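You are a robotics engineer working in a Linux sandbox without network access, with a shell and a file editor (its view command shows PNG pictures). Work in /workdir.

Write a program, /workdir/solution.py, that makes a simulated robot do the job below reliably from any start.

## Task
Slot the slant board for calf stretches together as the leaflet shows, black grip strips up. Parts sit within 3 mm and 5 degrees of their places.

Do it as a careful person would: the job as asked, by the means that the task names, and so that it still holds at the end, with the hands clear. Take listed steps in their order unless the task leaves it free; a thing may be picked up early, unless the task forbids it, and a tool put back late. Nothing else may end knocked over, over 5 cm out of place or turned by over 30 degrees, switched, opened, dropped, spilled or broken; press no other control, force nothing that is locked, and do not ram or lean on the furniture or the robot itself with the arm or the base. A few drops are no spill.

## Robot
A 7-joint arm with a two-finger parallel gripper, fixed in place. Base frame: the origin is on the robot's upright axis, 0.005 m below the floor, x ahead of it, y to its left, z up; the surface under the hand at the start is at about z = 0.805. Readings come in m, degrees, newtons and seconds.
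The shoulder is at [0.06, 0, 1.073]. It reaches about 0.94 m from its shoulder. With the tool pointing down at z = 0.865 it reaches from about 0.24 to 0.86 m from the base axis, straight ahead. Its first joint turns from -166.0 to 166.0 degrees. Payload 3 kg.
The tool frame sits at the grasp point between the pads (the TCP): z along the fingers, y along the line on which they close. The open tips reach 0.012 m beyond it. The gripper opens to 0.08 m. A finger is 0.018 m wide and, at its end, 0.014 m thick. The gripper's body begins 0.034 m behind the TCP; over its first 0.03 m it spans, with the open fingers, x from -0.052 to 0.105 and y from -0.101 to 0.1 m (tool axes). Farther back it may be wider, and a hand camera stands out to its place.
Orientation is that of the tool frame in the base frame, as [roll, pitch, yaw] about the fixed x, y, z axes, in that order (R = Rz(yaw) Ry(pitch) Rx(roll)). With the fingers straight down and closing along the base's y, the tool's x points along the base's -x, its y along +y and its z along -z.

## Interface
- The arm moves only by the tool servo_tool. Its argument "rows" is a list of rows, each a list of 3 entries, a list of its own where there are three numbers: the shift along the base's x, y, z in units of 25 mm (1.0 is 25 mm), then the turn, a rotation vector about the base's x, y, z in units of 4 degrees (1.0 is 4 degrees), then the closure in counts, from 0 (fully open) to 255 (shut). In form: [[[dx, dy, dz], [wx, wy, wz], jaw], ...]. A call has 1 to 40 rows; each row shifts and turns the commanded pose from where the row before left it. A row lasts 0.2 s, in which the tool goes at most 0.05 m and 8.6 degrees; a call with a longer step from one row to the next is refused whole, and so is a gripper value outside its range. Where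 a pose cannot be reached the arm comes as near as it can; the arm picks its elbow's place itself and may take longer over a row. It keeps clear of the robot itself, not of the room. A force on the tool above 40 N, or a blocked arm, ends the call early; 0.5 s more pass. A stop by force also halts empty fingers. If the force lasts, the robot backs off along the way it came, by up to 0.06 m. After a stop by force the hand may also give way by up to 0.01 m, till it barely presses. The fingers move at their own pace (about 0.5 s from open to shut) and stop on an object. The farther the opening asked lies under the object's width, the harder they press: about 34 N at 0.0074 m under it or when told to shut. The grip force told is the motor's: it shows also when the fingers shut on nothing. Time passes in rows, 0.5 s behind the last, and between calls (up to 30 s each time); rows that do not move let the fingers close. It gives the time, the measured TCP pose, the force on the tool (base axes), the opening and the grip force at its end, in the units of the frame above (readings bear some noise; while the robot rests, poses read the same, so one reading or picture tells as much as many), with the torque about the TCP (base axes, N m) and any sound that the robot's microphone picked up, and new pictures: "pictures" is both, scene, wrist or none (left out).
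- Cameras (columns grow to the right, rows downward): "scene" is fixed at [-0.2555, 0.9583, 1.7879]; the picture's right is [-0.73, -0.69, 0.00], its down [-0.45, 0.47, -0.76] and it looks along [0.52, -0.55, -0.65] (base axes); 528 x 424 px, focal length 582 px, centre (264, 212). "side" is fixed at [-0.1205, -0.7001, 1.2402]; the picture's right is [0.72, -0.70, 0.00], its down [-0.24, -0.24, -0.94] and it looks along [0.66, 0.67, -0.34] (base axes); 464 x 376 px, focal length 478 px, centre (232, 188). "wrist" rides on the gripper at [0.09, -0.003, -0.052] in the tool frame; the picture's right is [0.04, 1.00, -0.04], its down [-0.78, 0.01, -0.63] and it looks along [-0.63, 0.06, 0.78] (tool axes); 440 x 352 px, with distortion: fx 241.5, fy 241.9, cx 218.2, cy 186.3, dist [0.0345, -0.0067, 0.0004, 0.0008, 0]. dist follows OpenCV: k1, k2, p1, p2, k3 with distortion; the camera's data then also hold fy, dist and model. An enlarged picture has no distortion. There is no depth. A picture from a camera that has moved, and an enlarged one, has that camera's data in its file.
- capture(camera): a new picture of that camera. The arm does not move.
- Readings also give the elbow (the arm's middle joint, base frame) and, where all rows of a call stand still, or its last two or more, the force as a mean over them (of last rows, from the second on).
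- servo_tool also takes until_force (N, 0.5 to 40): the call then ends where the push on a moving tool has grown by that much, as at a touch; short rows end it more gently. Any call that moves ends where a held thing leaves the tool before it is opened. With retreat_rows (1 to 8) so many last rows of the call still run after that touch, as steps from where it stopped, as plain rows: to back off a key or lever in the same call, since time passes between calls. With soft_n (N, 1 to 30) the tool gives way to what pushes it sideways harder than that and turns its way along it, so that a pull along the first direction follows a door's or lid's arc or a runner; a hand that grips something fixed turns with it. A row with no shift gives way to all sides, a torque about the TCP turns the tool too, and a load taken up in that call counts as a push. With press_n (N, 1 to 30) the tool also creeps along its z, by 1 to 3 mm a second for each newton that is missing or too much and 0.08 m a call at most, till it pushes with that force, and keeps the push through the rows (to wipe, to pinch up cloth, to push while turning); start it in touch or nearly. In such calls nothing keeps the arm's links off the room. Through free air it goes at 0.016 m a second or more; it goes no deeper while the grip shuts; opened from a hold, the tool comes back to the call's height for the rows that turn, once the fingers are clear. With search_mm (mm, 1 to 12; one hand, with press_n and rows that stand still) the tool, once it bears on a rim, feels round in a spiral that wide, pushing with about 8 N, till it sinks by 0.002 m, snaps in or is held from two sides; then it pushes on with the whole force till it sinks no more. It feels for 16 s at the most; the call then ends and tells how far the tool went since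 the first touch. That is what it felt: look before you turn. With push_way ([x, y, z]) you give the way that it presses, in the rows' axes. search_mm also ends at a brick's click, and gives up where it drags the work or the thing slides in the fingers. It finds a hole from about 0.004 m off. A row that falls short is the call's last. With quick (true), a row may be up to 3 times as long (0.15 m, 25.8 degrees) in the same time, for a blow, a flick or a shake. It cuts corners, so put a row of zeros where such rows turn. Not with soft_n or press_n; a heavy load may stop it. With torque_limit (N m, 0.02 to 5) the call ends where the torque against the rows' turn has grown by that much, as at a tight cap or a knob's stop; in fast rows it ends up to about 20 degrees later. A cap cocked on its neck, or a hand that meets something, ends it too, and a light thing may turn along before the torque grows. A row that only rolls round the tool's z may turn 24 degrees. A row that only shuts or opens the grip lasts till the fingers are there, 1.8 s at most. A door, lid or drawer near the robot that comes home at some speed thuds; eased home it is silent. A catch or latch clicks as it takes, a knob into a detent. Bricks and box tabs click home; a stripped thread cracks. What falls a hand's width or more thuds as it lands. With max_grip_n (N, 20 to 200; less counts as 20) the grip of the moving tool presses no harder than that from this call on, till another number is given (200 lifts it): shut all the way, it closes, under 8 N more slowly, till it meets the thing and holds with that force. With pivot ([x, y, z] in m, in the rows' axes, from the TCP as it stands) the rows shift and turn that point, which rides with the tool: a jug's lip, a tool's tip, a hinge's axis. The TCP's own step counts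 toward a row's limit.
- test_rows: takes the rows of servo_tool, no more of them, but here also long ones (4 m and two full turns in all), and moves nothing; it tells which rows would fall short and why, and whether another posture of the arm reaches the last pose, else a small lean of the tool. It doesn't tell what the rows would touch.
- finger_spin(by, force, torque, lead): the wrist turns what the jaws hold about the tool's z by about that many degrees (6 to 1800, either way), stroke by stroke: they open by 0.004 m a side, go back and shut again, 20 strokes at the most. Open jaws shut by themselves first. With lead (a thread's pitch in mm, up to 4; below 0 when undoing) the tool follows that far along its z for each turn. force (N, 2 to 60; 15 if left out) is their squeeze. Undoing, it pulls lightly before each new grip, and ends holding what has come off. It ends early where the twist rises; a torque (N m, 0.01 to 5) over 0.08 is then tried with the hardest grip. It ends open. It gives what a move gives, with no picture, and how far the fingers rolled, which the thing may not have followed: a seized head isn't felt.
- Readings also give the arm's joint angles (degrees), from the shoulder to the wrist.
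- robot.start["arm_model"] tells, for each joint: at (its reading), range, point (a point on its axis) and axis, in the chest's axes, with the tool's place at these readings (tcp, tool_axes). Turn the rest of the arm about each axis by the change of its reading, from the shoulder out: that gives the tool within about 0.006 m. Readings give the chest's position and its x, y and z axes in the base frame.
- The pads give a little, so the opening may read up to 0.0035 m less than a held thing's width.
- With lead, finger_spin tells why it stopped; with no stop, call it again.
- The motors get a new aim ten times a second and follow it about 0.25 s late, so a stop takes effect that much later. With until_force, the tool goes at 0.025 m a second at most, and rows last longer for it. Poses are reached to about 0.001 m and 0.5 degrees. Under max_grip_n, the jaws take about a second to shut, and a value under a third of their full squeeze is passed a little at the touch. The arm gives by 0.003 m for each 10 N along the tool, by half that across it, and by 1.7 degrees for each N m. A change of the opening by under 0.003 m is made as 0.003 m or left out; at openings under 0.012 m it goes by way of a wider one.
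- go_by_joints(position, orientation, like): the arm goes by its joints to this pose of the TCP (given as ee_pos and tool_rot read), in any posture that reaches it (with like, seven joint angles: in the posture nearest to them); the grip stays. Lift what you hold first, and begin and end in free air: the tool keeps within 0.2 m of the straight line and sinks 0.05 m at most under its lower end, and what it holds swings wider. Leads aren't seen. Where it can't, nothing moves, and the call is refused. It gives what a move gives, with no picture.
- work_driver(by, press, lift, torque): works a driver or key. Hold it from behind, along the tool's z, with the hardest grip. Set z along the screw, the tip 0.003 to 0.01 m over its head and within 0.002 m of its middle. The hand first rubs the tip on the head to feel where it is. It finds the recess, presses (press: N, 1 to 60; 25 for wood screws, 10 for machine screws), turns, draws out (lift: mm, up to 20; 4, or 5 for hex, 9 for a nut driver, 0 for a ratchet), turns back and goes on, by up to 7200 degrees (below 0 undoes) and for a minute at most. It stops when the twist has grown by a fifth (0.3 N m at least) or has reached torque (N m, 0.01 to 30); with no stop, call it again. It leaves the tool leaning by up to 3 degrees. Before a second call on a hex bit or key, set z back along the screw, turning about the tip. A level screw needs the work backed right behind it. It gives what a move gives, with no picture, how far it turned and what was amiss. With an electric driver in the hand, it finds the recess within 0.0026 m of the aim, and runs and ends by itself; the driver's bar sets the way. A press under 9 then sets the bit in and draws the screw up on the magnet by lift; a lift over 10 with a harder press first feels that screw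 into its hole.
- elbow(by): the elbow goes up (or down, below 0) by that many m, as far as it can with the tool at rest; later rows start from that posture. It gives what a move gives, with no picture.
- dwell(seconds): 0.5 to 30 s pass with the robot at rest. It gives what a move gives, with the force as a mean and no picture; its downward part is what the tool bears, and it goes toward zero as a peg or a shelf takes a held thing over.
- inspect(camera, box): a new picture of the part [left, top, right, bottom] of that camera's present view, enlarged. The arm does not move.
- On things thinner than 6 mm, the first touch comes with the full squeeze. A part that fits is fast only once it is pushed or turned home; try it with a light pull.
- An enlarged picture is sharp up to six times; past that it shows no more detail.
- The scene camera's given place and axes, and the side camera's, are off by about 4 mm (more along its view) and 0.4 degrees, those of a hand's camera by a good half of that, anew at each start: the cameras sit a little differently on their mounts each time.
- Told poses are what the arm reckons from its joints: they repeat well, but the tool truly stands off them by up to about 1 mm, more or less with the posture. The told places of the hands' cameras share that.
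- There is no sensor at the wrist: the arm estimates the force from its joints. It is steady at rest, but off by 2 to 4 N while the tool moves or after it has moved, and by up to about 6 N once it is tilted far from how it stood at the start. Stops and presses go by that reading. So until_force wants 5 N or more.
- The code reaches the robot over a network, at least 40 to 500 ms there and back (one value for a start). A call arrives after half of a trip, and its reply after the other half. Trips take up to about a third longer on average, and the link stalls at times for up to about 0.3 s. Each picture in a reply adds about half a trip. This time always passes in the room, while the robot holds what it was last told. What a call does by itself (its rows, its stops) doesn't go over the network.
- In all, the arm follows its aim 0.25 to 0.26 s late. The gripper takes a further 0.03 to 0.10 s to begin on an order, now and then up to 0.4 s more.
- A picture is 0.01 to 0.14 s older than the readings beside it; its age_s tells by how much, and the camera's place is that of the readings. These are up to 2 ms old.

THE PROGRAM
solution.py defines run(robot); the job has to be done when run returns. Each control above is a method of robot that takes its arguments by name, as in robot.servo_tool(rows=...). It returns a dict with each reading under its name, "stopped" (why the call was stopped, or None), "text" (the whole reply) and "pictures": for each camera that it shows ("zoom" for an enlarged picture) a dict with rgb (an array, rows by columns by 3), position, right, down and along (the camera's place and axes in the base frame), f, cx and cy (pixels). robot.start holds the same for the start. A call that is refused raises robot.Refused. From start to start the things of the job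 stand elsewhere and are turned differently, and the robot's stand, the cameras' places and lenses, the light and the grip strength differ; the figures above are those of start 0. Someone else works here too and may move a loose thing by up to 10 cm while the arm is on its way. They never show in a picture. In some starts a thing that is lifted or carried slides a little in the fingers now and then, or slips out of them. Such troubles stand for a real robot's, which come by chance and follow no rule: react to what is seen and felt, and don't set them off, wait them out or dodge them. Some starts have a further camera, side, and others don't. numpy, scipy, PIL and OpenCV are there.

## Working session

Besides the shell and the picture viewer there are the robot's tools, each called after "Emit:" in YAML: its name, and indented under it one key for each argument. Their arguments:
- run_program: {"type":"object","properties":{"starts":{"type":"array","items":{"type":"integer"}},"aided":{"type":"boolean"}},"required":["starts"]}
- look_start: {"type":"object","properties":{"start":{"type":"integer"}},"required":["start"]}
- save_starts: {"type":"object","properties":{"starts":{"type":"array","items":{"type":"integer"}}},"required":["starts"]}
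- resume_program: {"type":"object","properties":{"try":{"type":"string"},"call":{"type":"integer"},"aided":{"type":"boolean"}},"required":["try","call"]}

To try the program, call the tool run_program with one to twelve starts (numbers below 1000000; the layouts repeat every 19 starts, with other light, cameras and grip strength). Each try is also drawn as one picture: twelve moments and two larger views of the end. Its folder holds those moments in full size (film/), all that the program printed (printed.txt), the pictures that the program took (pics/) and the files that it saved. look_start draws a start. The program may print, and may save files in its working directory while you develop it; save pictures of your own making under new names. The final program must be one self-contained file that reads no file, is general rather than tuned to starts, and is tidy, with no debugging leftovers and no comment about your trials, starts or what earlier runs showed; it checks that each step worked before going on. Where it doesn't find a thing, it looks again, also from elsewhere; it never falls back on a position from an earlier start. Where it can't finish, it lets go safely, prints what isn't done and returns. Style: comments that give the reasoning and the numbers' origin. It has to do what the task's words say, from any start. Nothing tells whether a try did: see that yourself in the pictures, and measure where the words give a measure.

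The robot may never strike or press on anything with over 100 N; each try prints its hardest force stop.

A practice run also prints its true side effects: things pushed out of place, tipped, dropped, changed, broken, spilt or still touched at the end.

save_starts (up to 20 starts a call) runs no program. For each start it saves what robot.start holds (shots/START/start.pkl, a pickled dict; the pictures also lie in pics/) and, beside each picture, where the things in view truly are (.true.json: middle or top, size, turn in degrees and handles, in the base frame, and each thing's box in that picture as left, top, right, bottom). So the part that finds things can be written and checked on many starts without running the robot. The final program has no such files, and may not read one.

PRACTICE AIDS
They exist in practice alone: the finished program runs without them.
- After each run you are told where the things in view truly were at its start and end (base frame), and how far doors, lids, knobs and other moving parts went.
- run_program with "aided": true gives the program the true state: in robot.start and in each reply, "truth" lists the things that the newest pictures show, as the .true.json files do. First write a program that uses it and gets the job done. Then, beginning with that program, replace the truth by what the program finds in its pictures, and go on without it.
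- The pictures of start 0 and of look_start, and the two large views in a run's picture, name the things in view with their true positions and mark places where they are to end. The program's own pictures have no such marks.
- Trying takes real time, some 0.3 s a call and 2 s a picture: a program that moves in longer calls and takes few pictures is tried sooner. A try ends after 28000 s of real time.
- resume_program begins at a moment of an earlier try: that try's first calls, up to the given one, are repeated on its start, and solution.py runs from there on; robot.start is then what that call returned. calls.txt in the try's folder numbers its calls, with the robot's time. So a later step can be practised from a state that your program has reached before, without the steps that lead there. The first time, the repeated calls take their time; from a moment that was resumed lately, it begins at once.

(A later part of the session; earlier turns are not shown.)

```bash
cd /workdir && cat src/60_job.py
```

```text
# --------------------------------------------------------------------------------------
# The job. Each step is chosen from what is known at that moment, so that after a mishap
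# the same loop takes up the work again.
# --------------------------------------------------------------------------------------

class Job:
    def __init__(self, robot):
        self.arm = Arm(robot)
        self.scene = Scene(self.arm)
        self.planner = Planner(self.arm, self.scene)
        self.move = None    # how the held part was picked up, and what for
        self.tries = 0      # attempts to put the held part down
        self.presses = collections.Counter()    # per step: presses on a part that was not home
        self.troubles = collections.Counter()   # per step and kind of trouble
        self.upset = False  # whether the last step has failed

    def prepare(self):
        scene = self.scene
        scene.find_plate()
        scene.calibrate()
        near = -np.sign(scene.plate.pose[:3, 1] @ (scene.plate.pose[:3, 3] - self.arm.shoulder))
        scene.steps = leaflet(scene.scale, near)

    def step(self):
        scene = self.scene
        due = scene.to_come()[0]
        if scene.held:
            self.tries += 1
            if self.tries > 4:
                self.put_back()
            elif self.tries > 3:
                self.put_aside()
            elif self.move.spot:
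                self.set_down(self.move.spot)
            else:
                self.insert(due)
            return
        if scene.leads or all(part.name != due.name for part in scene.loose):
            scene.search()
        for part in scene.loose:
            for place in twins(due.name, due.place) if part.name == due.name else ():
                # A part that is jammed on its way in is no farther off than this.
                if close(part.pose, scene.plate.pose @ place, 20, 35) and self.presses[len(scene.built)] < 4:
                    self.finish(part, place)
                    return
        move = self.choose(due)
        if move.opening:
            self.pick(move)
        else:
            self.drag(move)

    # ---- picking up and setting down -----------------------------------------------

    def choose(self, due):
        """The next move, made sure of by a close look at the part and its neighbours."""
        arm, scene, seen = self.arm, self.scene, []
        while True:
            move = next(filter(None, self.planner.choices()), None)
            if not move:
                self.planner.barred.clear()
                scene.take_stock(scene.survey())
                raise Trouble(f"no {due.name} is to be had")
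            if move.part in seen:
                return move
            part, tool = move.part, move.part.pose @ move.grip.frame
            around = part.corners()[:, None] + box([-30, 30], [-30, 30], [0])
            views = scene.close_views((tool[:3, 3] + part.middle()) / 2, arm.polar(tool)[3], around.reshape(-1, 3))
            scene.track(part, views)
            for other in scene.loose:
                scene.refresh(other, views if other is not part else [])
            seen.append(part)

    def approach(self, tool, opening):
        """A pose that the arm is stopped short of stays barred."""
        self.arm.jaw = self.arm.counts(opening)
        self.planner.barred.append(tool)
        self.scene.go(self.arm.drawn_in(tool @ shift(z=-APPROACH), 2))
        self.planner.barred.pop()

    def pick(self, move):
        arm, scene, (part, grip, opening, _) = self.arm, self.scene, move
        dbg('grip', part.name, untwist(inv(top_of(part.name, part.scale)) @ grip.frame), 'roll', grip.roll, 'w', grip.width, opening, arm.spare_reach(part.pose @ grip.rolled), arm.polar(part.pose @ grip.rolled), move.spot and (move.spot.middle().round(), move.spot.pose[2, :3].round()))
        self.approach(part.pose @ grip.rolled, opening)
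        # The more the hand is tilted, the less its told pose agrees with that of the last look.
        doubt = max(tilt_of(arm.pose) / 12, 1)
        scene.track(part, [arm.look(part.corners())], doubt * np.array([1, 1, 0.4, 0.2, 0.2, 1]))
        tool = part.pose @ grip.rolled
        self.planner.failed.append(tool)
        if arm.move(tool, 25, until_force=9) and apart(arm.pose, tool)[0] > 4:
            # A finger may land on a felt board beside the part; 4 mm of the pads will do.
            arm.move(arm.aim @ shift(z=-1))
            near, far = passage(carry(arm.pose, PAD - Z), arm.pose[:3, 1], part.solids())
            if (near < far).sum() < 18:
                scene.forget(part)
                raise Trouble(f"the fingers met something at the {part.name}")
        arm.set_jaws(0)
        # Closing lines the part up with the pads; only its errors along them remain.
        error = untwist(inv(arm.pose) @ tool) * [1, 0, 1, 0, 1, 0]
        scene.loose.remove(part)
        scene.held = part.at(twist(error) @ inv(grip.frame), held=True)
        self.move, self.tries = move, 0
        if not self.holds():
            raise Trouble(f"the {part.name} is not in the fingers")
        up = part.pose[:3, 2] if lean(part.pose) < 40 else Z
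        arm.move(arm.drawn_in(shift(*30 * up) @ arm.aim, 2), 60)
        self.planner.failed.pop()
        self.presses[len(scene.built)] = 0

    def drag(self, move):
        """The fingertips grip wood better than the desk does, so a light press takes the part
        along. It lags by some 3 mm; the next look shows where it has got to."""
        arm, (part, grip, _, spot) = self.arm, move
        tool, step = part.pose @ grip.frame, spot.middle() - part.middle()
        on_top = norm((tool[:3, 3] - part.middle())[:2]) < 40
        dbg('DRAG', part.name, part.middle(), step, arm.polar(tool))
        self.planner.failed.clear()
        self.planner.used_spots.append(spot.middle())
        self.planner.touched.append(tool[:3, 3])
        self.approach(tool, 0)
        met = arm.move(tool @ shift(z=8 * on_top), 15, until_force=6)
        if on_top and not met or apart(arm.pose, tool)[0] > 12:
            self.scene.forget(part)
            raise Trouble(f"the fingers did not get to the {part.name}")
        if on_top:
            arm.nudge(step + 3 * unit(step), 25, press_n=5, push_way=[0, 0, -1])
        else:
            arm.nudge(step + 10 * unit(step) + 2 * Z, 25, until_force=9)
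        arm.aim, part.pose = arm.pose, spot.pose
        arm.move(arm.aim @ shift(z=-APPROACH), 50)

    def holds(self):
        """The pads give, so the opening reads up to 3.5 mm less than the part's width."""
        width = self.move.grip.width
        return abs(self.arm.opening - width + 1.5) < 3 + 0.1 * width

    def present_grip(self):
        return Grip(inv(self.scene.held.pose), self.move.grip.width)

    def let_go(self, part):
        """Open the jaws, leaving the held part as given, and back away."""
        arm, scene = self.arm, self.scene
        arm.set_jaws(self.move.grip.width + 10)
        scene.held = None
        scene.loose.append(part)
        arm.move(arm.aim @ shift(z=-APPROACH), 50)

    def set_down(self, spot):
        arm, scene = self.arm, self.scene
        scene.hover(spot.pose @ inv(scene.held.pose))
        scene.measure_hold()
        grip = self.present_grip()
        tool = spot.pose @ grip.frame
        if not (close(grip.frame, self.move.grip.frame, 3, 3) or self.planner.opening_for(spot, grip, scene.others())):
            self.tries = max(self.tries, 3)
            raise Trouble(f"the {spot.name} has turned in the fingers")
        self.planner.used_spots.append(spot.middle())
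        scene.go(shift(z=45) @ tool)
        self.lower(tool)
        if not -8 < arm.pose[2, 3] - tool[2, 3] < 8:
            self.tries = max(self.tries, 3)
            raise Trouble(f"the desk is not where the {spot.name} was to be set down")
        self.let_go(spot)

    def lower(self, tool):
        """Down until the held part touches, slowly over the last stretch."""
        if not self.arm.move(shift(z=8) @ tool, 25, until_force=8):
            self.arm.move(shift(z=-12) @ tool, 8, until_force=6)
        dbg('lowered', untwist(self.arm.pose @ inv(tool))[3:], (self.arm.pose - tool)[:3, 3])

    def put_aside(self):
        """Get rid of a part that can't go where it was meant to, to take it anew."""
        arm, scene, grip = self.arm, self.scene, self.present_grip()
        part = scene.held.at(arm.pose @ scene.held.pose)
        for up in stances(part.name):
            spot = self.planner.spot_for(part, grip, up)
            if spot:
                self.set_down(spot)
                return
        self.put_back()

    def put_back(self):
        """Lower the held part where it was picked up, however it sits in the fingers."""
        arm, scene = self.arm, self.scene
        tool = self.move.part.pose @ self.move.grip.rolled
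        scene.hover(tool)
        self.lower(tool)
        self.let_go(scene.held.at(arm.pose @ scene.held.pose))

    # ---- putting together ----------------------------------------------------------

    def entry(self):
        entry = self.planner.entry(self.present_grip())
        if not entry:
            self.tries = max(self.tries, 3)
            raise Trouble(f"the {self.scene.held.name} can't be put in the way it is held")
        return entry

    def insert(self, due):
        arm, scene = self.arm, self.scene
        scene.hover(self.entry().tool(0))
        scene.measure_hold()
        entry, views = self.entry(), []
        # The held part hides the seat from straight above, so look from 40 mm to either side.
        for side in (-1, 1):
            arm.move(shift(*40 * side * entry.seat[:3, 1]) @ shift(z=max(entry.gates[0] + 20, 75))
                     @ entry.seat @ entry.grip.frame, 100)
            views.append(arm.look(scene.plate.corners()))
        scene.measure_build(views, scene.carriers(due.name))
        entry = self.entry()
        arm.move(entry.tool(entry.gates[0] + 40))
        arm.move(entry.tool(entry.gates[0] + 22), 60)
        scene.measure_hold(self.move.grip.roll, scene.cameras)
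        entry = self.entry()
        if not self.slot_in(entry):
            arm.move(entry.tool(entry.gates[0] + 10), 30)
            raise Trouble(f"the {due.name} does not go in")
        part = scene.held.at(entry.seat)
        self.let_go(part)
        if part.name == "slat":
            self.press(part)

    def slot_in(self, entry):
        """Lower the part through its gates. The fits leave about 0.5 mm a side, which is less
        than the arm's error, so the part circles a little while it bears lightly on each."""
        arm, up, stop = self.arm, entry.up, entry.stop
        clear = entry.gates[0] + 1.5 + HOLE_RADIUS * np.sin(np.radians(entry.tilt))

        def show(what):
            dbg(what, ((carry(arm.pose @ inv(entry.grip.frame), entry.mates) - carry(entry.seat, entry.mates)) @ entry.seat[:3, :3]).ravel(), 'aim', entry.height(arm.aim), 'stop', stop, entry.tilt)

        arm.move(entry.tool(clear + 12), 25, until_force=12)
        arm.move(entry.tool(clear), 20, until_force=7)
        if entry.height(arm.pose) > clear + 5:
            show('blocked')
            return False
        arm.settle(entry.tool(clear), carry(inv(entry.grip.frame), entry.mates), up)
        show('settled')
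        for gate in entry.gates:
            if entry.height(arm.aim) > gate + 5:
                arm.nudge((gate + 1 - entry.height(arm.aim)) * up, 15, until_force=7)
            arm.stir(-up, min(entry.height(arm.aim) - max(gate - 2, stop - 0.3), 5), 1.8)
            show('stirred')
        for radius, force in zip((2.2, 3, 3, 2.2, 4, 3, 4, 2), (7, 7, 7, 9, 9, 11, 11, 11)):
            # A slat is let go half-way; the other parts go on until they bear on their seats.
            arm.nudge((stop - (0.3 if stop else 6) - entry.height(arm.aim)) * up, 8, until_force=force)
            show('lowered')
            if entry.height(arm.pose) < stop + 2:
                # What sinks well past its seat has missed it.
                return entry.height(arm.pose) > -3.5
            arm.stir(-up, 2.5, radius)
        # What is stuck in its slot is better let go and pressed: pulling may lift other parts.
        return entry.height(arm.pose) < entry.gates[:2].min() - 4

    def press(self, part):
        """Push a part home with the shut fingertips.

        A slat that was let go leaning jams on its pegs under a straight push. So the fingers
        first follow the arc of its raised edge, which swings it level."""
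        arm, scale, up = self.arm, part.scale, part.pose[:3, 2]
        top = part.pose @ top_of(part.name, scale) @ shift(z=-TIP)
        top = min((top, top @ turn(180 * Z)), key=lambda tool: abs(arm.polar(tool)[3] - 20))
        uphill = unit(Z - up[2] * up)
        arm.jaw = arm.counts(0)
        if apart(arm.aim, top)[0] < 80 and apart(arm.aim, top)[1] < 60:
            arm.move(shift(*28 * up) @ top, 60)
        else:
            self.scene.go(shift(*60 * up) @ top)
        if part.name == "slat":
            for along, above in ((2, 16), (-6.5, 9.5), (-8.5, -2)):
                arm.move(shift(*(along * uphill + above * up) * scale) @ top, 10, until_force=7)
                dbg('arc', untwist(inv(top) @ arm.pose))
            arm.nudge(6 * up)
            arm.move(shift(*14 * up) @ top, 60)
        arm.move(shift(*-3 * up) @ top, 15, until_force=10)
        dbg('pressed', untwist(inv(top) @ arm.pose))
        arm.nudge(APPROACH * up, 80)

    def finish(self, part, place):
        """Count a part on its seat as built in, once it is seen to be home."""
        arm, scene = self.arm, self.scene
        part.place = place
        while True:
            part.pose = scene.seat(part.name, place)
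            arm.jaw = arm.counts(FULLY_OPEN)
            top = (part.pose @ top_of(part.name, part.scale))[:3, 3]
            views = scene.close_views(top, arm.polar(arm.pose)[3], scene.plate.corners())
            scene.measure_build(views, scene.carriers(part.name) + [part])
            if scene.is_home(part):
                break
            self.presses[len(scene.built)] += 1
            if self.presses[len(scene.built)] > 2:
                scene.forget(part)
                raise Trouble(f"the {part.name} is not home")
            self.press(part.at(scene.seat(part.name, place)))
        scene.loose.remove(part)
        scene.built.append(part)
        scene.desk.stale = True

    def review(self):
        """A last look at all bars, for a later step may have lifted an earlier one."""
        scene = self.scene
        bars = [part for part in scene.built if part.name in BARS]
        self.arm.jaw = self.arm.counts(FULLY_OPEN)
        amiss = []
        for some in (bars[3:], bars[:3]):
            views = scene.close_views(some[1].middle(), 0, np.concatenate([bar.corners() for bar in bars]))
            scene.measure_build(views, some)
            amiss += [part for part in some if not scene.is_home(part)]
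        for part in amiss:
            self.press(part.at(scene.seat(part.name, part.place)))
        if amiss:
            raise Trouble("a bar was off its seat")

    # ---- mishaps -------------------------------------------------------------------

    def regroup(self):
        """After a step has failed: back off, and take note if the part has left the fingers."""
        arm, scene = self.arm, self.scene
        arm.send([arm.aim] * 3)
        if scene.held and not self.holds():
            scene.leads.append(scene.held.at(arm.pose @ scene.held.pose).middle())
            scene.held = None
            arm.set_jaws(arm.opening + 10)
        if arm.pose[2, 3] < scene.skyline():
            arm.move(arm.drawn_in(arm.aim @ shift(z=-25 if scene.held else -APPROACH), 2), 40)
        if not scene.held:
            arm.jaw = arm.counts(FULLY_OPEN)

    def attempt(self, action):
        """Whether the action worked. If not, the trouble is told and counted."""
        try:
            if self.upset:
                self.upset = False
                self.regroup()
            action()
            return True
        except (Trouble, self.arm.robot.Refused) as trouble:
            print(f"Trouble: {trouble}.")
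            dbg('TROUBLE', trouble)
            self.troubles[len(self.scene.built), str(trouble)] += 1
            self.upset = True
            return False

    def work(self):
        """Whether the board got done. A smooth job takes some 35 steps; it is given up after
        six times as many, or when one part has met the same trouble eight times."""
        scene = self.scene
        for _ in range(210):
            action = self.step if scene.to_come() else self.review if scene.steps else self.prepare
            if self.attempt(action) and action == self.review:
                return True
            if max(self.troubles.values(), default=0) >= 8:
                break
        return False

    def leave(self):
        """Put down what is still in the fingers, and lift the hand clear of everything."""
        arm, scene = self.arm, self.scene
        for action in (self.put_aside, self.put_back, self.put_back):
            self.attempt(lambda: scene.held and action())
        self.attempt(lambda: scene.hover(arm.aim))


def run(robot):
    job = Job(robot)
    try:
        done = job.work()
    finally:
        job.leave()
    if done:
        print("The slant board is put together.")
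    elif not job.scene.steps:
        print("Not done: nothing is built, for the base plate could not be found and measured.")
    elif job.scene.to_come():
        print("Not done. Still to be put in:", ", ".join(part.name for part in job.scene.to_come()))
    else:
        print("Not done: all parts were put in, but the last look did not show every bar on its seat.")
```

```bash
cd /workdir && cat src/40_arm.py src/45_plan.py
```

```text
# --------------------------------------------------------------------------------------
# The arm and its camera.
# --------------------------------------------------------------------------------------

class Trouble(Exception):
    """A step did not work."""


DOWN = turn(180 * Y)    # fingers down, the camera looking along +x


def tool_axes(heading, pitch=0.0):
    """The camera looks towards the heading; pitch turns it further down."""
    return turn(heading * Z) @ turn(pitch * Y) @ DOWN


def tilt_of(tool):
    return 180 - lean(tool)


def between(a, b, share):
    return a @ twist(untwist(inv(a) @ b) * share)


class Arm:
    def __init__(self, robot):
        self.robot = robot
        self.take(robot.start)
        # Rows count from the commanded pose, which the sticky joints miss by some 0.5 mm.
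        self.aim = self.pose
        self.jaw = self.counts(self.opening)
        model = robot.start["arm_model"]
        self.shoulder = 1000 * (np.array(robot.start["chest position"]) + model["point"][0])
        pictures = robot.start["pictures"]
        self.mount = inv(self.pose) @ camera_pose(pictures["wrist"])
        self.camera = Camera("wrist", pictures["wrist"])

    def take(self, reply):
        self.reply = reply
        self.pose = pose(Rotation.from_euler("xyz", reply["tool_rot"], degrees=True).as_matrix(),
                         1000 * np.array(reply["ee_pos"]))
        self.opening = 1000 * reply["gripper_width"]
        self.force = np.array(reply["wrist_force"])

    @staticmethod
    def counts(opening):
        return int(np.clip(round(255 * (1 - opening / FULLY_OPEN)), 0, 255))

    def send(self, frames, **options):
        """One row for each pose. Returns why the arm stopped early, or None."""
        for first in range(0, len(frames), 40):
            path = [self.aim] + frames[first:first + 40]
            rows = [[((b - a)[:3, 3] / 25).tolist(), (untwist(b @ inv(a))[3:] / 4).tolist(), self.jaw]
                    for a, b in zip(path, path[1:])]
            self.take(self.robot.servo_tool(rows=rows, **options))
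            # Under the greatest force that doesn't stop it, the arm gives by 12 mm.
            short = not close(self.pose, path[-1], 14, 5)
            stopped = self.reply["stopped"] or short and "out of reach"
            if stopped:
                self.aim = self.pose
                if "left the tool" in stopped:
                    raise Trouble("the part has slipped out of the fingers")
                return stopped
            self.aim = path[-1]
        return None

    def move(self, goal, speed=150.0, **options):
        """Straight to the goal, at so many mm a second."""
        distance, angle = apart(self.aim, goal)
        count = int(max(distance / (0.2 * speed), angle / min(speed / 10, 8))) + 1
        return self.send([between(self.aim, goal, (k + 1) / count) for k in range(count)],
                         **options)

    def nudge(self, step, speed=25.0, **options):
        return self.move(shift(*step) @ self.aim, speed, **options)

    def set_jaws(self, opening, **options):
        self.jaw = self.counts(opening)
        self.send([self.aim] * 2, **options)

    def polar(self, frame):
        """A tool pose as bearing from the shoulder, reach, height, turn of the hand against
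        that bearing, and tilt. The wrist turns from -119 to 209 degrees in these terms."""
        out = frame[:3, 3] - self.shoulder
        tilt = np.cross(-Z, frame[:3, 2])
        tilt = unit(tilt) * np.degrees(np.arccos(np.clip(-frame[2, 2], -1, 1)))
        heading = bearing(-(turn(-tilt) @ frame)[:3, 0])
        azimuth = bearing(out)
        return np.r_[azimuth, norm(out[:2]), frame[2, 3], wrap(heading - azimuth - 45) + 45,
                     carry(turn(-azimuth * Z), tilt)]

    def from_polar(self, polar):
        azimuth, reach, height, hand = polar[:4]
        return (shift(*self.shoulder[:2]) @ turn(azimuth * Z) @ shift(reach, 0, height)
                @ turn(polar[4:]) @ tool_axes(hand))

    def spare_reach(self, frame):
        """How much farther the arm could stretch. Its last bend lies 207 mm behind the
        TCP, and the links from there to the shoulder add up to 807 mm."""
        wrist = carry(frame, -207 * Z) - self.shoulder
        along = wrist @ frame[:3, 2]
        return 719 - np.hypot(np.sqrt(wrist @ wrist - along ** 2) - 88, along)

    def wrist(self, frame):
        """With the elbow up: the wrist's place, its bend, and the hand's turn on it.

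        Upper arm and forearm span 327 and 393 mm; the forearm's axis dips 12 degrees more."""
        fingers, last = frame[:3, 2], carry(frame, -207 * Z) - self.shoulder
        forearm = unit(last) - 0.5 * Z
        for _ in range(4):
            link = unit(forearm - (forearm @ fingers) * fingers)
            wrist = last - 88 * link
            cosine = (wrist @ wrist + 393 ** 2 - 327 ** 2) / (2 * 393 * norm(wrist))
            dip = np.degrees(np.arccos(min(cosine, 1))) + 12
            forearm = carry(turn(dip * unit(np.cross(Z, wrist))), unit(wrist))
        return wrist, np.degrees(np.arccos(forearm @ fingers)), wrap(bearing(-link @ frame[:3, :3]) - 45) + 45

    def reaches(self, frame):
        """Whether the pose keeps clear of the joints' limits and of a straight wrist. The
        more the hand is tilted, the more depends on the elbow, so the wider the margins."""
        margin = max(tilt_of(frame) - 25, 0) / 2
        if self.spare_reach(frame) < 4 + 2 * margin or not -125 < self.polar(frame)[3] < 200:
            return False
        _, bend, hand = self.wrist(frame)
        # If the hand's turn on the wrist differs much from that in the room, the wrist would
        # have to flip over on the way.
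        return (bend > 12 + margin and margin - 116 < hand < 200 - margin
                and abs(hand - self.polar(frame)[3]) < 90)

    def raise_elbow(self):
        """The elbow drifts sideways as the arm works; on top it is clear of the desk."""
        elbow = 1000 * np.array(self.reply["elbow"]) - self.shoulder
        if abs(elbow @ unit(np.cross(Z, self.wrist(self.pose)[0]))) > 80:
            self.take(self.robot.elbow(by=0.2))
            self.aim = self.pose

    def unwind(self, height):
        """While the upper arm stands upright, joints 1 and 3 can wind up against each other
        until the first is at its end. A move by the joints undoes that. It is made at a reach
        of 480 mm, where the upper arm is upright again, and high up, for the hand may sink."""
        if abs(self.reply["joint angles"][2]) > 80:
            azimuth = self.polar(self.aim)[0]
            self.travel(self.from_polar(np.r_[azimuth, 480, height + 100, np.zeros(4)]), height)
            with contextlib.suppress(self.robot.Refused):
                self.take(self.robot.go_by_joints(
                    position=self.reply["ee_pos"], orientation=self.reply["tool_rot"],
                    like=[float(azimuth), 0, 0, *self.reply["joint angles"][3:]]))
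            self.aim = self.pose

    def drawn_in(self, frame, spare=15.0):
        """The pose, moved towards the robot as far as it takes to be in easy reach."""
        polar = self.polar(frame)
        while self.spare_reach(frame) < spare:
            polar[1] -= spare + 0.5 - self.spare_reach(frame)
            frame = self.from_polar(polar)
        return frame

    def way_up(self, frame, height):
        """Poses from this one up to the height, as straight as the arm's reach allows."""
        rise = max(height - frame[2, 3], 0)
        rises = np.linspace(0, rise, int(rise / 25) + 2)[1:]
        return [frame] + [self.drawn_in(shift(z=rise) @ frame, min(2 + rise / 4, 15)) for rise in rises]

    def travel(self, goal, height):
        """Round the robot to the goal, crossing over at no less than the height."""
        up, down = ([self.polar(frame) for frame in self.way_up(end, height)] for end in (self.aim, goal))
        # The arc keeps within 90 mm of its chord, for tall things stand at the desk's back.
        middle, sweep = (up[-1] + down[-1]) / 2, np.radians(up[-1][0] - down[-1][0])
        chord = up[-1][1] * down[-1][1] / middle[1] * np.cos(sweep / 2)
        middle[1] = min(middle[1], max(chord + 90, 400))
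        stations = np.array(up + [middle] + down[::-1])
        legs = np.diff(stations, axis=0)
        lengths = norm(np.c_[np.radians(legs[:, 0]) * stations[:, 1].max(), legs[:, 1:3]], axis=1)
        angles = abs(legs[:, 0] + legs[:, 3]) + norm(legs[:, 4:], axis=1) + abs(legs[:, 0]) / 2
        # Rows of at most 42 mm and 7.5 degrees, the first and last ones shorter. Downwards they
        # are 14 mm: if the hand meets something, the arm's lag then adds less than 60 N.
        strides = np.where(np.arange(len(legs)) > len(up), 14, 42)
        marks = np.r_[0, np.cumsum(np.maximum(lengths / strides, angles / 7.5) + 1e-6)]
        steps = np.r_[0.3, 0.6, np.ones(int(marks[-1])), 0.6, 0.3]
        moments = np.cumsum(steps) / steps.sum() * marks[-1]
        path = np.transpose([np.interp(moments, marks, column) for column in stations.T])
        if self.send([self.from_polar(polar) for polar in path]):
            raise Trouble("the arm was stopped on its way")
        # With no load on the tool, a lasting gap between aim and pose is an error in the aim.
        self.aim = between(self.aim, self.pose, 0.25)
        self.raise_elbow()

    def viewpoint(self, point, distance, heading, pitch):
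        """A tool pose that has the point in the middle of the camera's clear field, which
        lies 28 degrees off the fingers."""
        axes = tool_axes(heading, pitch)
        ahead = self.mount[:3, 3] + carry(turn(-28 * Y), distance * Z)
        return self.leant_in(shift(*(point - carry(axes, ahead))) @ axes, point)

    def leant_in(self, frame, point, spare=20.0):
        """The pose, swung about the point towards the robot until it is in easy reach."""
        swing = turn_about(point, unit(np.cross(point - self.shoulder, Z)))
        for _ in range(45):
            if self.spare_reach(frame) < spare:
                frame = swing @ frame
        return self.drawn_in(frame)

    def look(self, points, camera=None):
        """A picture enlarged to frame the points, from a fixed camera or else the hand's."""
        blocks = [carry(self.pose, block) for block in hand_blocks(self.opening)]
        if camera:
            blocks.append(carry(self.pose, CAMERA_BLOCK))
            place = camera_pose(camera.lens) @ camera.error
            cube = box([-1, 1], [-1, 1], [-1, 1])
            joints = self.shoulder, 1000 * np.array(self.reply["elbow"]), carry(self.pose, -230 * Z)
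            blocks += [np.r_[a + 65 * cube, b + 65 * cube] for a, b in zip(joints, joints[1:])]
        else:
            camera, place = self.camera, self.pose @ self.mount
        reply = self.robot.inspect(camera=camera.name, box=camera.crop(carry(inv(place), points)))
        return View(reply["pictures"]["zoom"], camera, self.pose, blocks,
                    norm(points.mean(0) - place[:3, 3]))

    def settle(self, goal, points, axis):
        """Nudge the tool until the points (in its frame) are within 0.8 mm of where the goal
        has them, seen along the axis. The joints stick and jump, so it gets no better."""
        for _ in range(2):
            misses = carry(goal, points) - carry(self.pose, points)
            misses -= np.outer(misses @ axis, axis)
            if norm(misses, axis=1).max() < 0.8:
                return
            spin = untwist(goal @ inv(self.pose))[3:] @ axis
            middle = carry(self.pose, points).mean(0)
            self.send([shift(*0.4 * misses.mean(0)) @ turn_about(middle, 0.4 * spin * axis) @ self.aim])

    def stir(self, way, advance, radius):
        """Advance while circling three times, out to the radius and back to the middle."""
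        side = unit(np.cross(way, self.aim[:3, 0]))
        rows = np.arange(1, 27)
        radii = np.interp(rows, [1, 24, 26], [0.45 * radius, radius, 0])
        depths = np.interp(rows, [0, 2, 20], [0, 0.4 * advance, advance])
        return self.send([shift(*(carry(turn(45 * row * way), size * side) + depth * way)) @ self.aim
                          for row, size, depth in zip(rows, radii, depths)])



# --------------------------------------------------------------------------------------
# Where the parts go, and the ways to hold them.
# --------------------------------------------------------------------------------------

def leaflet(scale, near_side):
    """Steps 2 to 6 of the leaflet: each part's name and pose in the plate's frame.

    The tall rib goes first, because beside the low one it is in the hand's way. The slats
    go from the heel bar upwards, so the uphill finger always has room."""
    steps = [(name, shift(x) @ turn(90 * Z)) for name, (x, *_) in RIBS.items()]
    steps += [("wedge", shift(y=side * GAUGE)) for side in (near_side, -near_side)]
    for name, along in zip(["heel bar"] + ["slat"] * 5, PEGS):
        steps.append((name, on_slope(along) @ shift(z=BARS[name][2]) @ turn(90 * Z)))
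    return [(name, pose(frame[:3, :3], frame[:3, 3] * scale)) for name, frame in steps]


def twins(name, frame):
    """The poses in which a part looks and fits the same."""
    return [frame] if name == "wedge" else [frame, frame @ turn(180 * Z)]


def mates(name, scale):
    """The two points at which a part meets those that carry it."""
    if name in RIBS:
        return scale * box([-RIBS[name][1], RIBS[name][1]], [0], [-TAB])
    if name in BARS:
        return scale * box([-GAUGE, GAUGE], [0], [-BARS[name][2]])
    return scale * np.array([(x, 0, z) for x, z in WEDGE_NOTCHES])


def stances(name):
    """The axes that can point up while the part rests on a level surface."""
    return [Z, -X, Y, -Y] + [X] * (name != "wedge") + [-Z] * (name in ("slat", *RIBS))


def turns_left(name, up):
    """How many quarter turns it takes to set a part upright, given its axis that points up.

    The hand is too wide to roll a part over near the desk; it can only tip it about the
    line on which the jaws close. So the way leads over standing on end. The tall rib is
    wider than the jaws open, so lying flat it is first taken by its tab."""
    axis = abs(up).argmax()
    return (1, 3 if name == "tall rib" else 2, 0 if up[2] > 0 else 2)[axis]


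def entry_tilt(below, scale, depth):
    """How a slat, gripped `depth` below its top, gets onto its pegs: the angle by which it
    leans uphill, and the height of its underside above the slope when it is let go.

    The gap to the part below is narrower than a finger (9 mm at the heel bar, 14 mm at a
    slat). Leaning lifts the downhill fingertip over that part while the pegs are already in
    the holes. This is the least lean that gets them half in, or else as deep as they go."""
    _, half, height = np.multiply(BARS["slat"], scale)
    _, their_half, their_height = np.multiply(BARS[below], scale)
    wall = scale * (PEGS[1] - PEGS[0] if below == "heel bar" else PEGS[2] - PEGS[1]) - their_half
    angles = np.radians(np.arange(38))
    over = their_height + 0.5 - (height - depth) / np.cos(angles) - wall * np.tan(angles)
    heights = np.maximum(half * np.sin(angles), over).clip(scale * PEG_LENGTH / 2)
    return np.degrees(angles[heights.argmin()]), heights.min()


class Grip:
    """The tool's pose in a part's frame, and the part's width there. The hand may come in
    rolled by a few degrees; the part lines up with the pads as they close."""

    def __init__(self, frame, width, cost=0.0, roll=0.0):
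        self.frame, self.width, self.cost, self.roll = frame, width, cost, roll
        self.rolled = frame @ turn(roll * X)


class Entry:
    """How a part that is held with the grip comes down on its seat."""

    def __init__(self, part, seat, grip, below):
        self.seat, self.grip, self.up = seat, grip, seat[:3, 2]
        self.mates = mates(part.name, part.scale)
        self.middle = carry(seat, self.mates).mean(0)
        # The heights at which something has to find its slot or hole. A wedge meets the tall
        # rib with its notch, then that rib's notch and the low rib, then the low rib's notch.
        self.gates = part.scale * np.array([85, 43, 23] if part.name == "wedge" else [PEG_LENGTH])
        self.tilt = self.stop = 0.0
        if part.name == "slat":
            self.tilt, self.stop = entry_tilt(below, part.scale, -carry(grip.frame, FINGERTIP)[:, 2].min())

    def tool(self, height):
        leant = turn_about(self.middle, self.tilt * unit(np.cross(self.up, Z))) @ self.seat
        return shift(*height * self.up) @ leant @ self.grip.frame

    def height(self, tool):
        return (carry(tool @ inv(self.grip.frame), self.mates).mean(0) - self.middle) @ self.up


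def sunk(depth, pitch):
    """A pitched tool whose fingertips' foremost corner lies at z = depth."""
    return shift(z=depth - carry(turn(pitch * Y), FINGERTIP)[:, 2].max()) @ turn(pitch * Y)


def top_of(name, scale):
    """A frame on a part's top, over its centre of mass, with z leading into the part."""
    top = on_slope(160) if name == "wedge" else shift(z=RIBS[name][2] if name in RIBS else 0)
    return pose(top[:3, :3], top[:3, 3] * scale) @ turn(180 * X)


@functools.lru_cache
def fitting_grips(name, scale):
    """The grips with which a part can be put in its place: from above, near its centre of
    mass. Boards are taken with the whole pad; bars so that the fingers clear what is below."""
    top, depth = top_of(name, scale), {"slat": 9, "heel bar": 18}.get(name, 25)
    width = 2 * scale * (BARS[name][1] if name in BARS else BOARD)
    most = {"slat": 10, "heel bar": 40}.get(name, 20)
    pitches = range(-most, most + 1, 10)
    # The far wedge may stand so far off that the hand only gets there leaning.
    rolls = range(-10, 11, 2) if name == "wedge" else (0, 3, -3)
    grips = []
    for flip, slide, pitch in itertools.product((0, 180), range(-24, 25, 12), pitches):
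        frame = top @ shift(slide) @ sunk(depth, pitch) @ turn(flip * Z)
        cost = abs(slide) / 12 + abs(pitch) / 10 + (name == "wedge") * flip / 60
        if hand_clears(frame, width + 4, [Part(name, np.eye(4), scale)]):
            grips += [Grip(frame, width, cost + abs(roll) / 2, roll) for roll in rolls]
    return grips


def grips_along(part, face, pitch):
    """The grips that come in through a face of the part (a frame: the jaws close along its y
    and enter along its z) and have 40 square mm of each pad on the part. The cost grows with
    the twist that the part's weight can put on the pads."""
    solids, corners = part.solids(), part.corners()
    inside = box(*map(np.arange, corners.min(0) + 2, corners.max(0), [4] * 3))
    inside = inside[depth_in(inside, solids) > 0]
    weight = 4 ** 3 * len(inside) * 7e-6    # newtons, for wood of 700 kg a cubic metre
    low, high = np.sort(carry(inv(face), corners), axis=0)[[0, -1]]
    for x in np.arange(low[0] - 7, high[0] + 7, 1 if high[0] - low[0] < 110 else 4):
        probes = box([x], np.linspace(low[1], high[1], 9), [0]).clip(low + 1, high - 1) * (1, 1, 0)
        surface = passage(carry(face, probes), face[:3, 2], solids)[0].min()
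        for depth in {min(depth, high[2] - low[2] - 1.2) for depth in (14, 22)}:
            frame = face @ shift(x, 0, surface) @ sunk(depth, pitch)
            near, far = passage(carry(frame, PAD), face[:3, 1], solids)
            touch, width = PAD[(near < near.min() + 5) & (far > far.max() - 5)], far.max() - near.min()
            if 0 < width < FULLY_OPEN - 2.5 and len(touch) >= 10:
                lever = norm((carry(inv(frame), inside.mean(0)) - touch.mean(0))[::2])
                radius = norm(touch - touch.mean(0), axis=1).mean()
                yield Grip(frame @ shift(y=near.min() + width / 2), width,
                           weight * lever / radius / 5 + 80 / len(touch))


@functools.lru_cache
def all_grips(name, scale):
    """For each way of turning the hand: the grips that keep it off the part, best first, and
    thinned out to one in 8 mm."""
    part, groups = Part(name, np.eye(4), scale), []
    for (across, entry), sign, pitch in itertools.product(
            itertools.permutations((X, Y, Z), 2), (-1, 1), (0, 15, -15, 33, -33, 45, -45)):
        face = pose(np.c_[np.cross(across, sign * entry), across, sign * entry])
        grips = sorted(grips_along(part, face, pitch), key=lambda grip: grip.cost)
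        for flip in (0, 180):
            groups.append([])
            for grip in grips:
                frame = grip.frame @ turn(flip * Z)
                if (all(norm(frame - other.frame) >= 8 for other in groups[-1])
                        and hand_clears(frame, min(grip.width + 3.2, FULLY_OPEN), [part])):
                    groups[-1].append(Grip(frame, grip.width, grip.cost))
    return list(filter(None, groups))


def hand_clears(tool, opening, parts):
    """Whether the hand is 1 mm clear of the parts."""
    points = carry(tool, hand_points(round(opening * 2) / 2))
    for part in parts:
        corners = part.corners()
        near = points[((points > corners.min(0) - 6) & (points < corners.max(0) + 6)).all(1)]
        if len(near) and depth_in(near, part.solids(pegs=True)).max() > -1:
            return False
    return True
```

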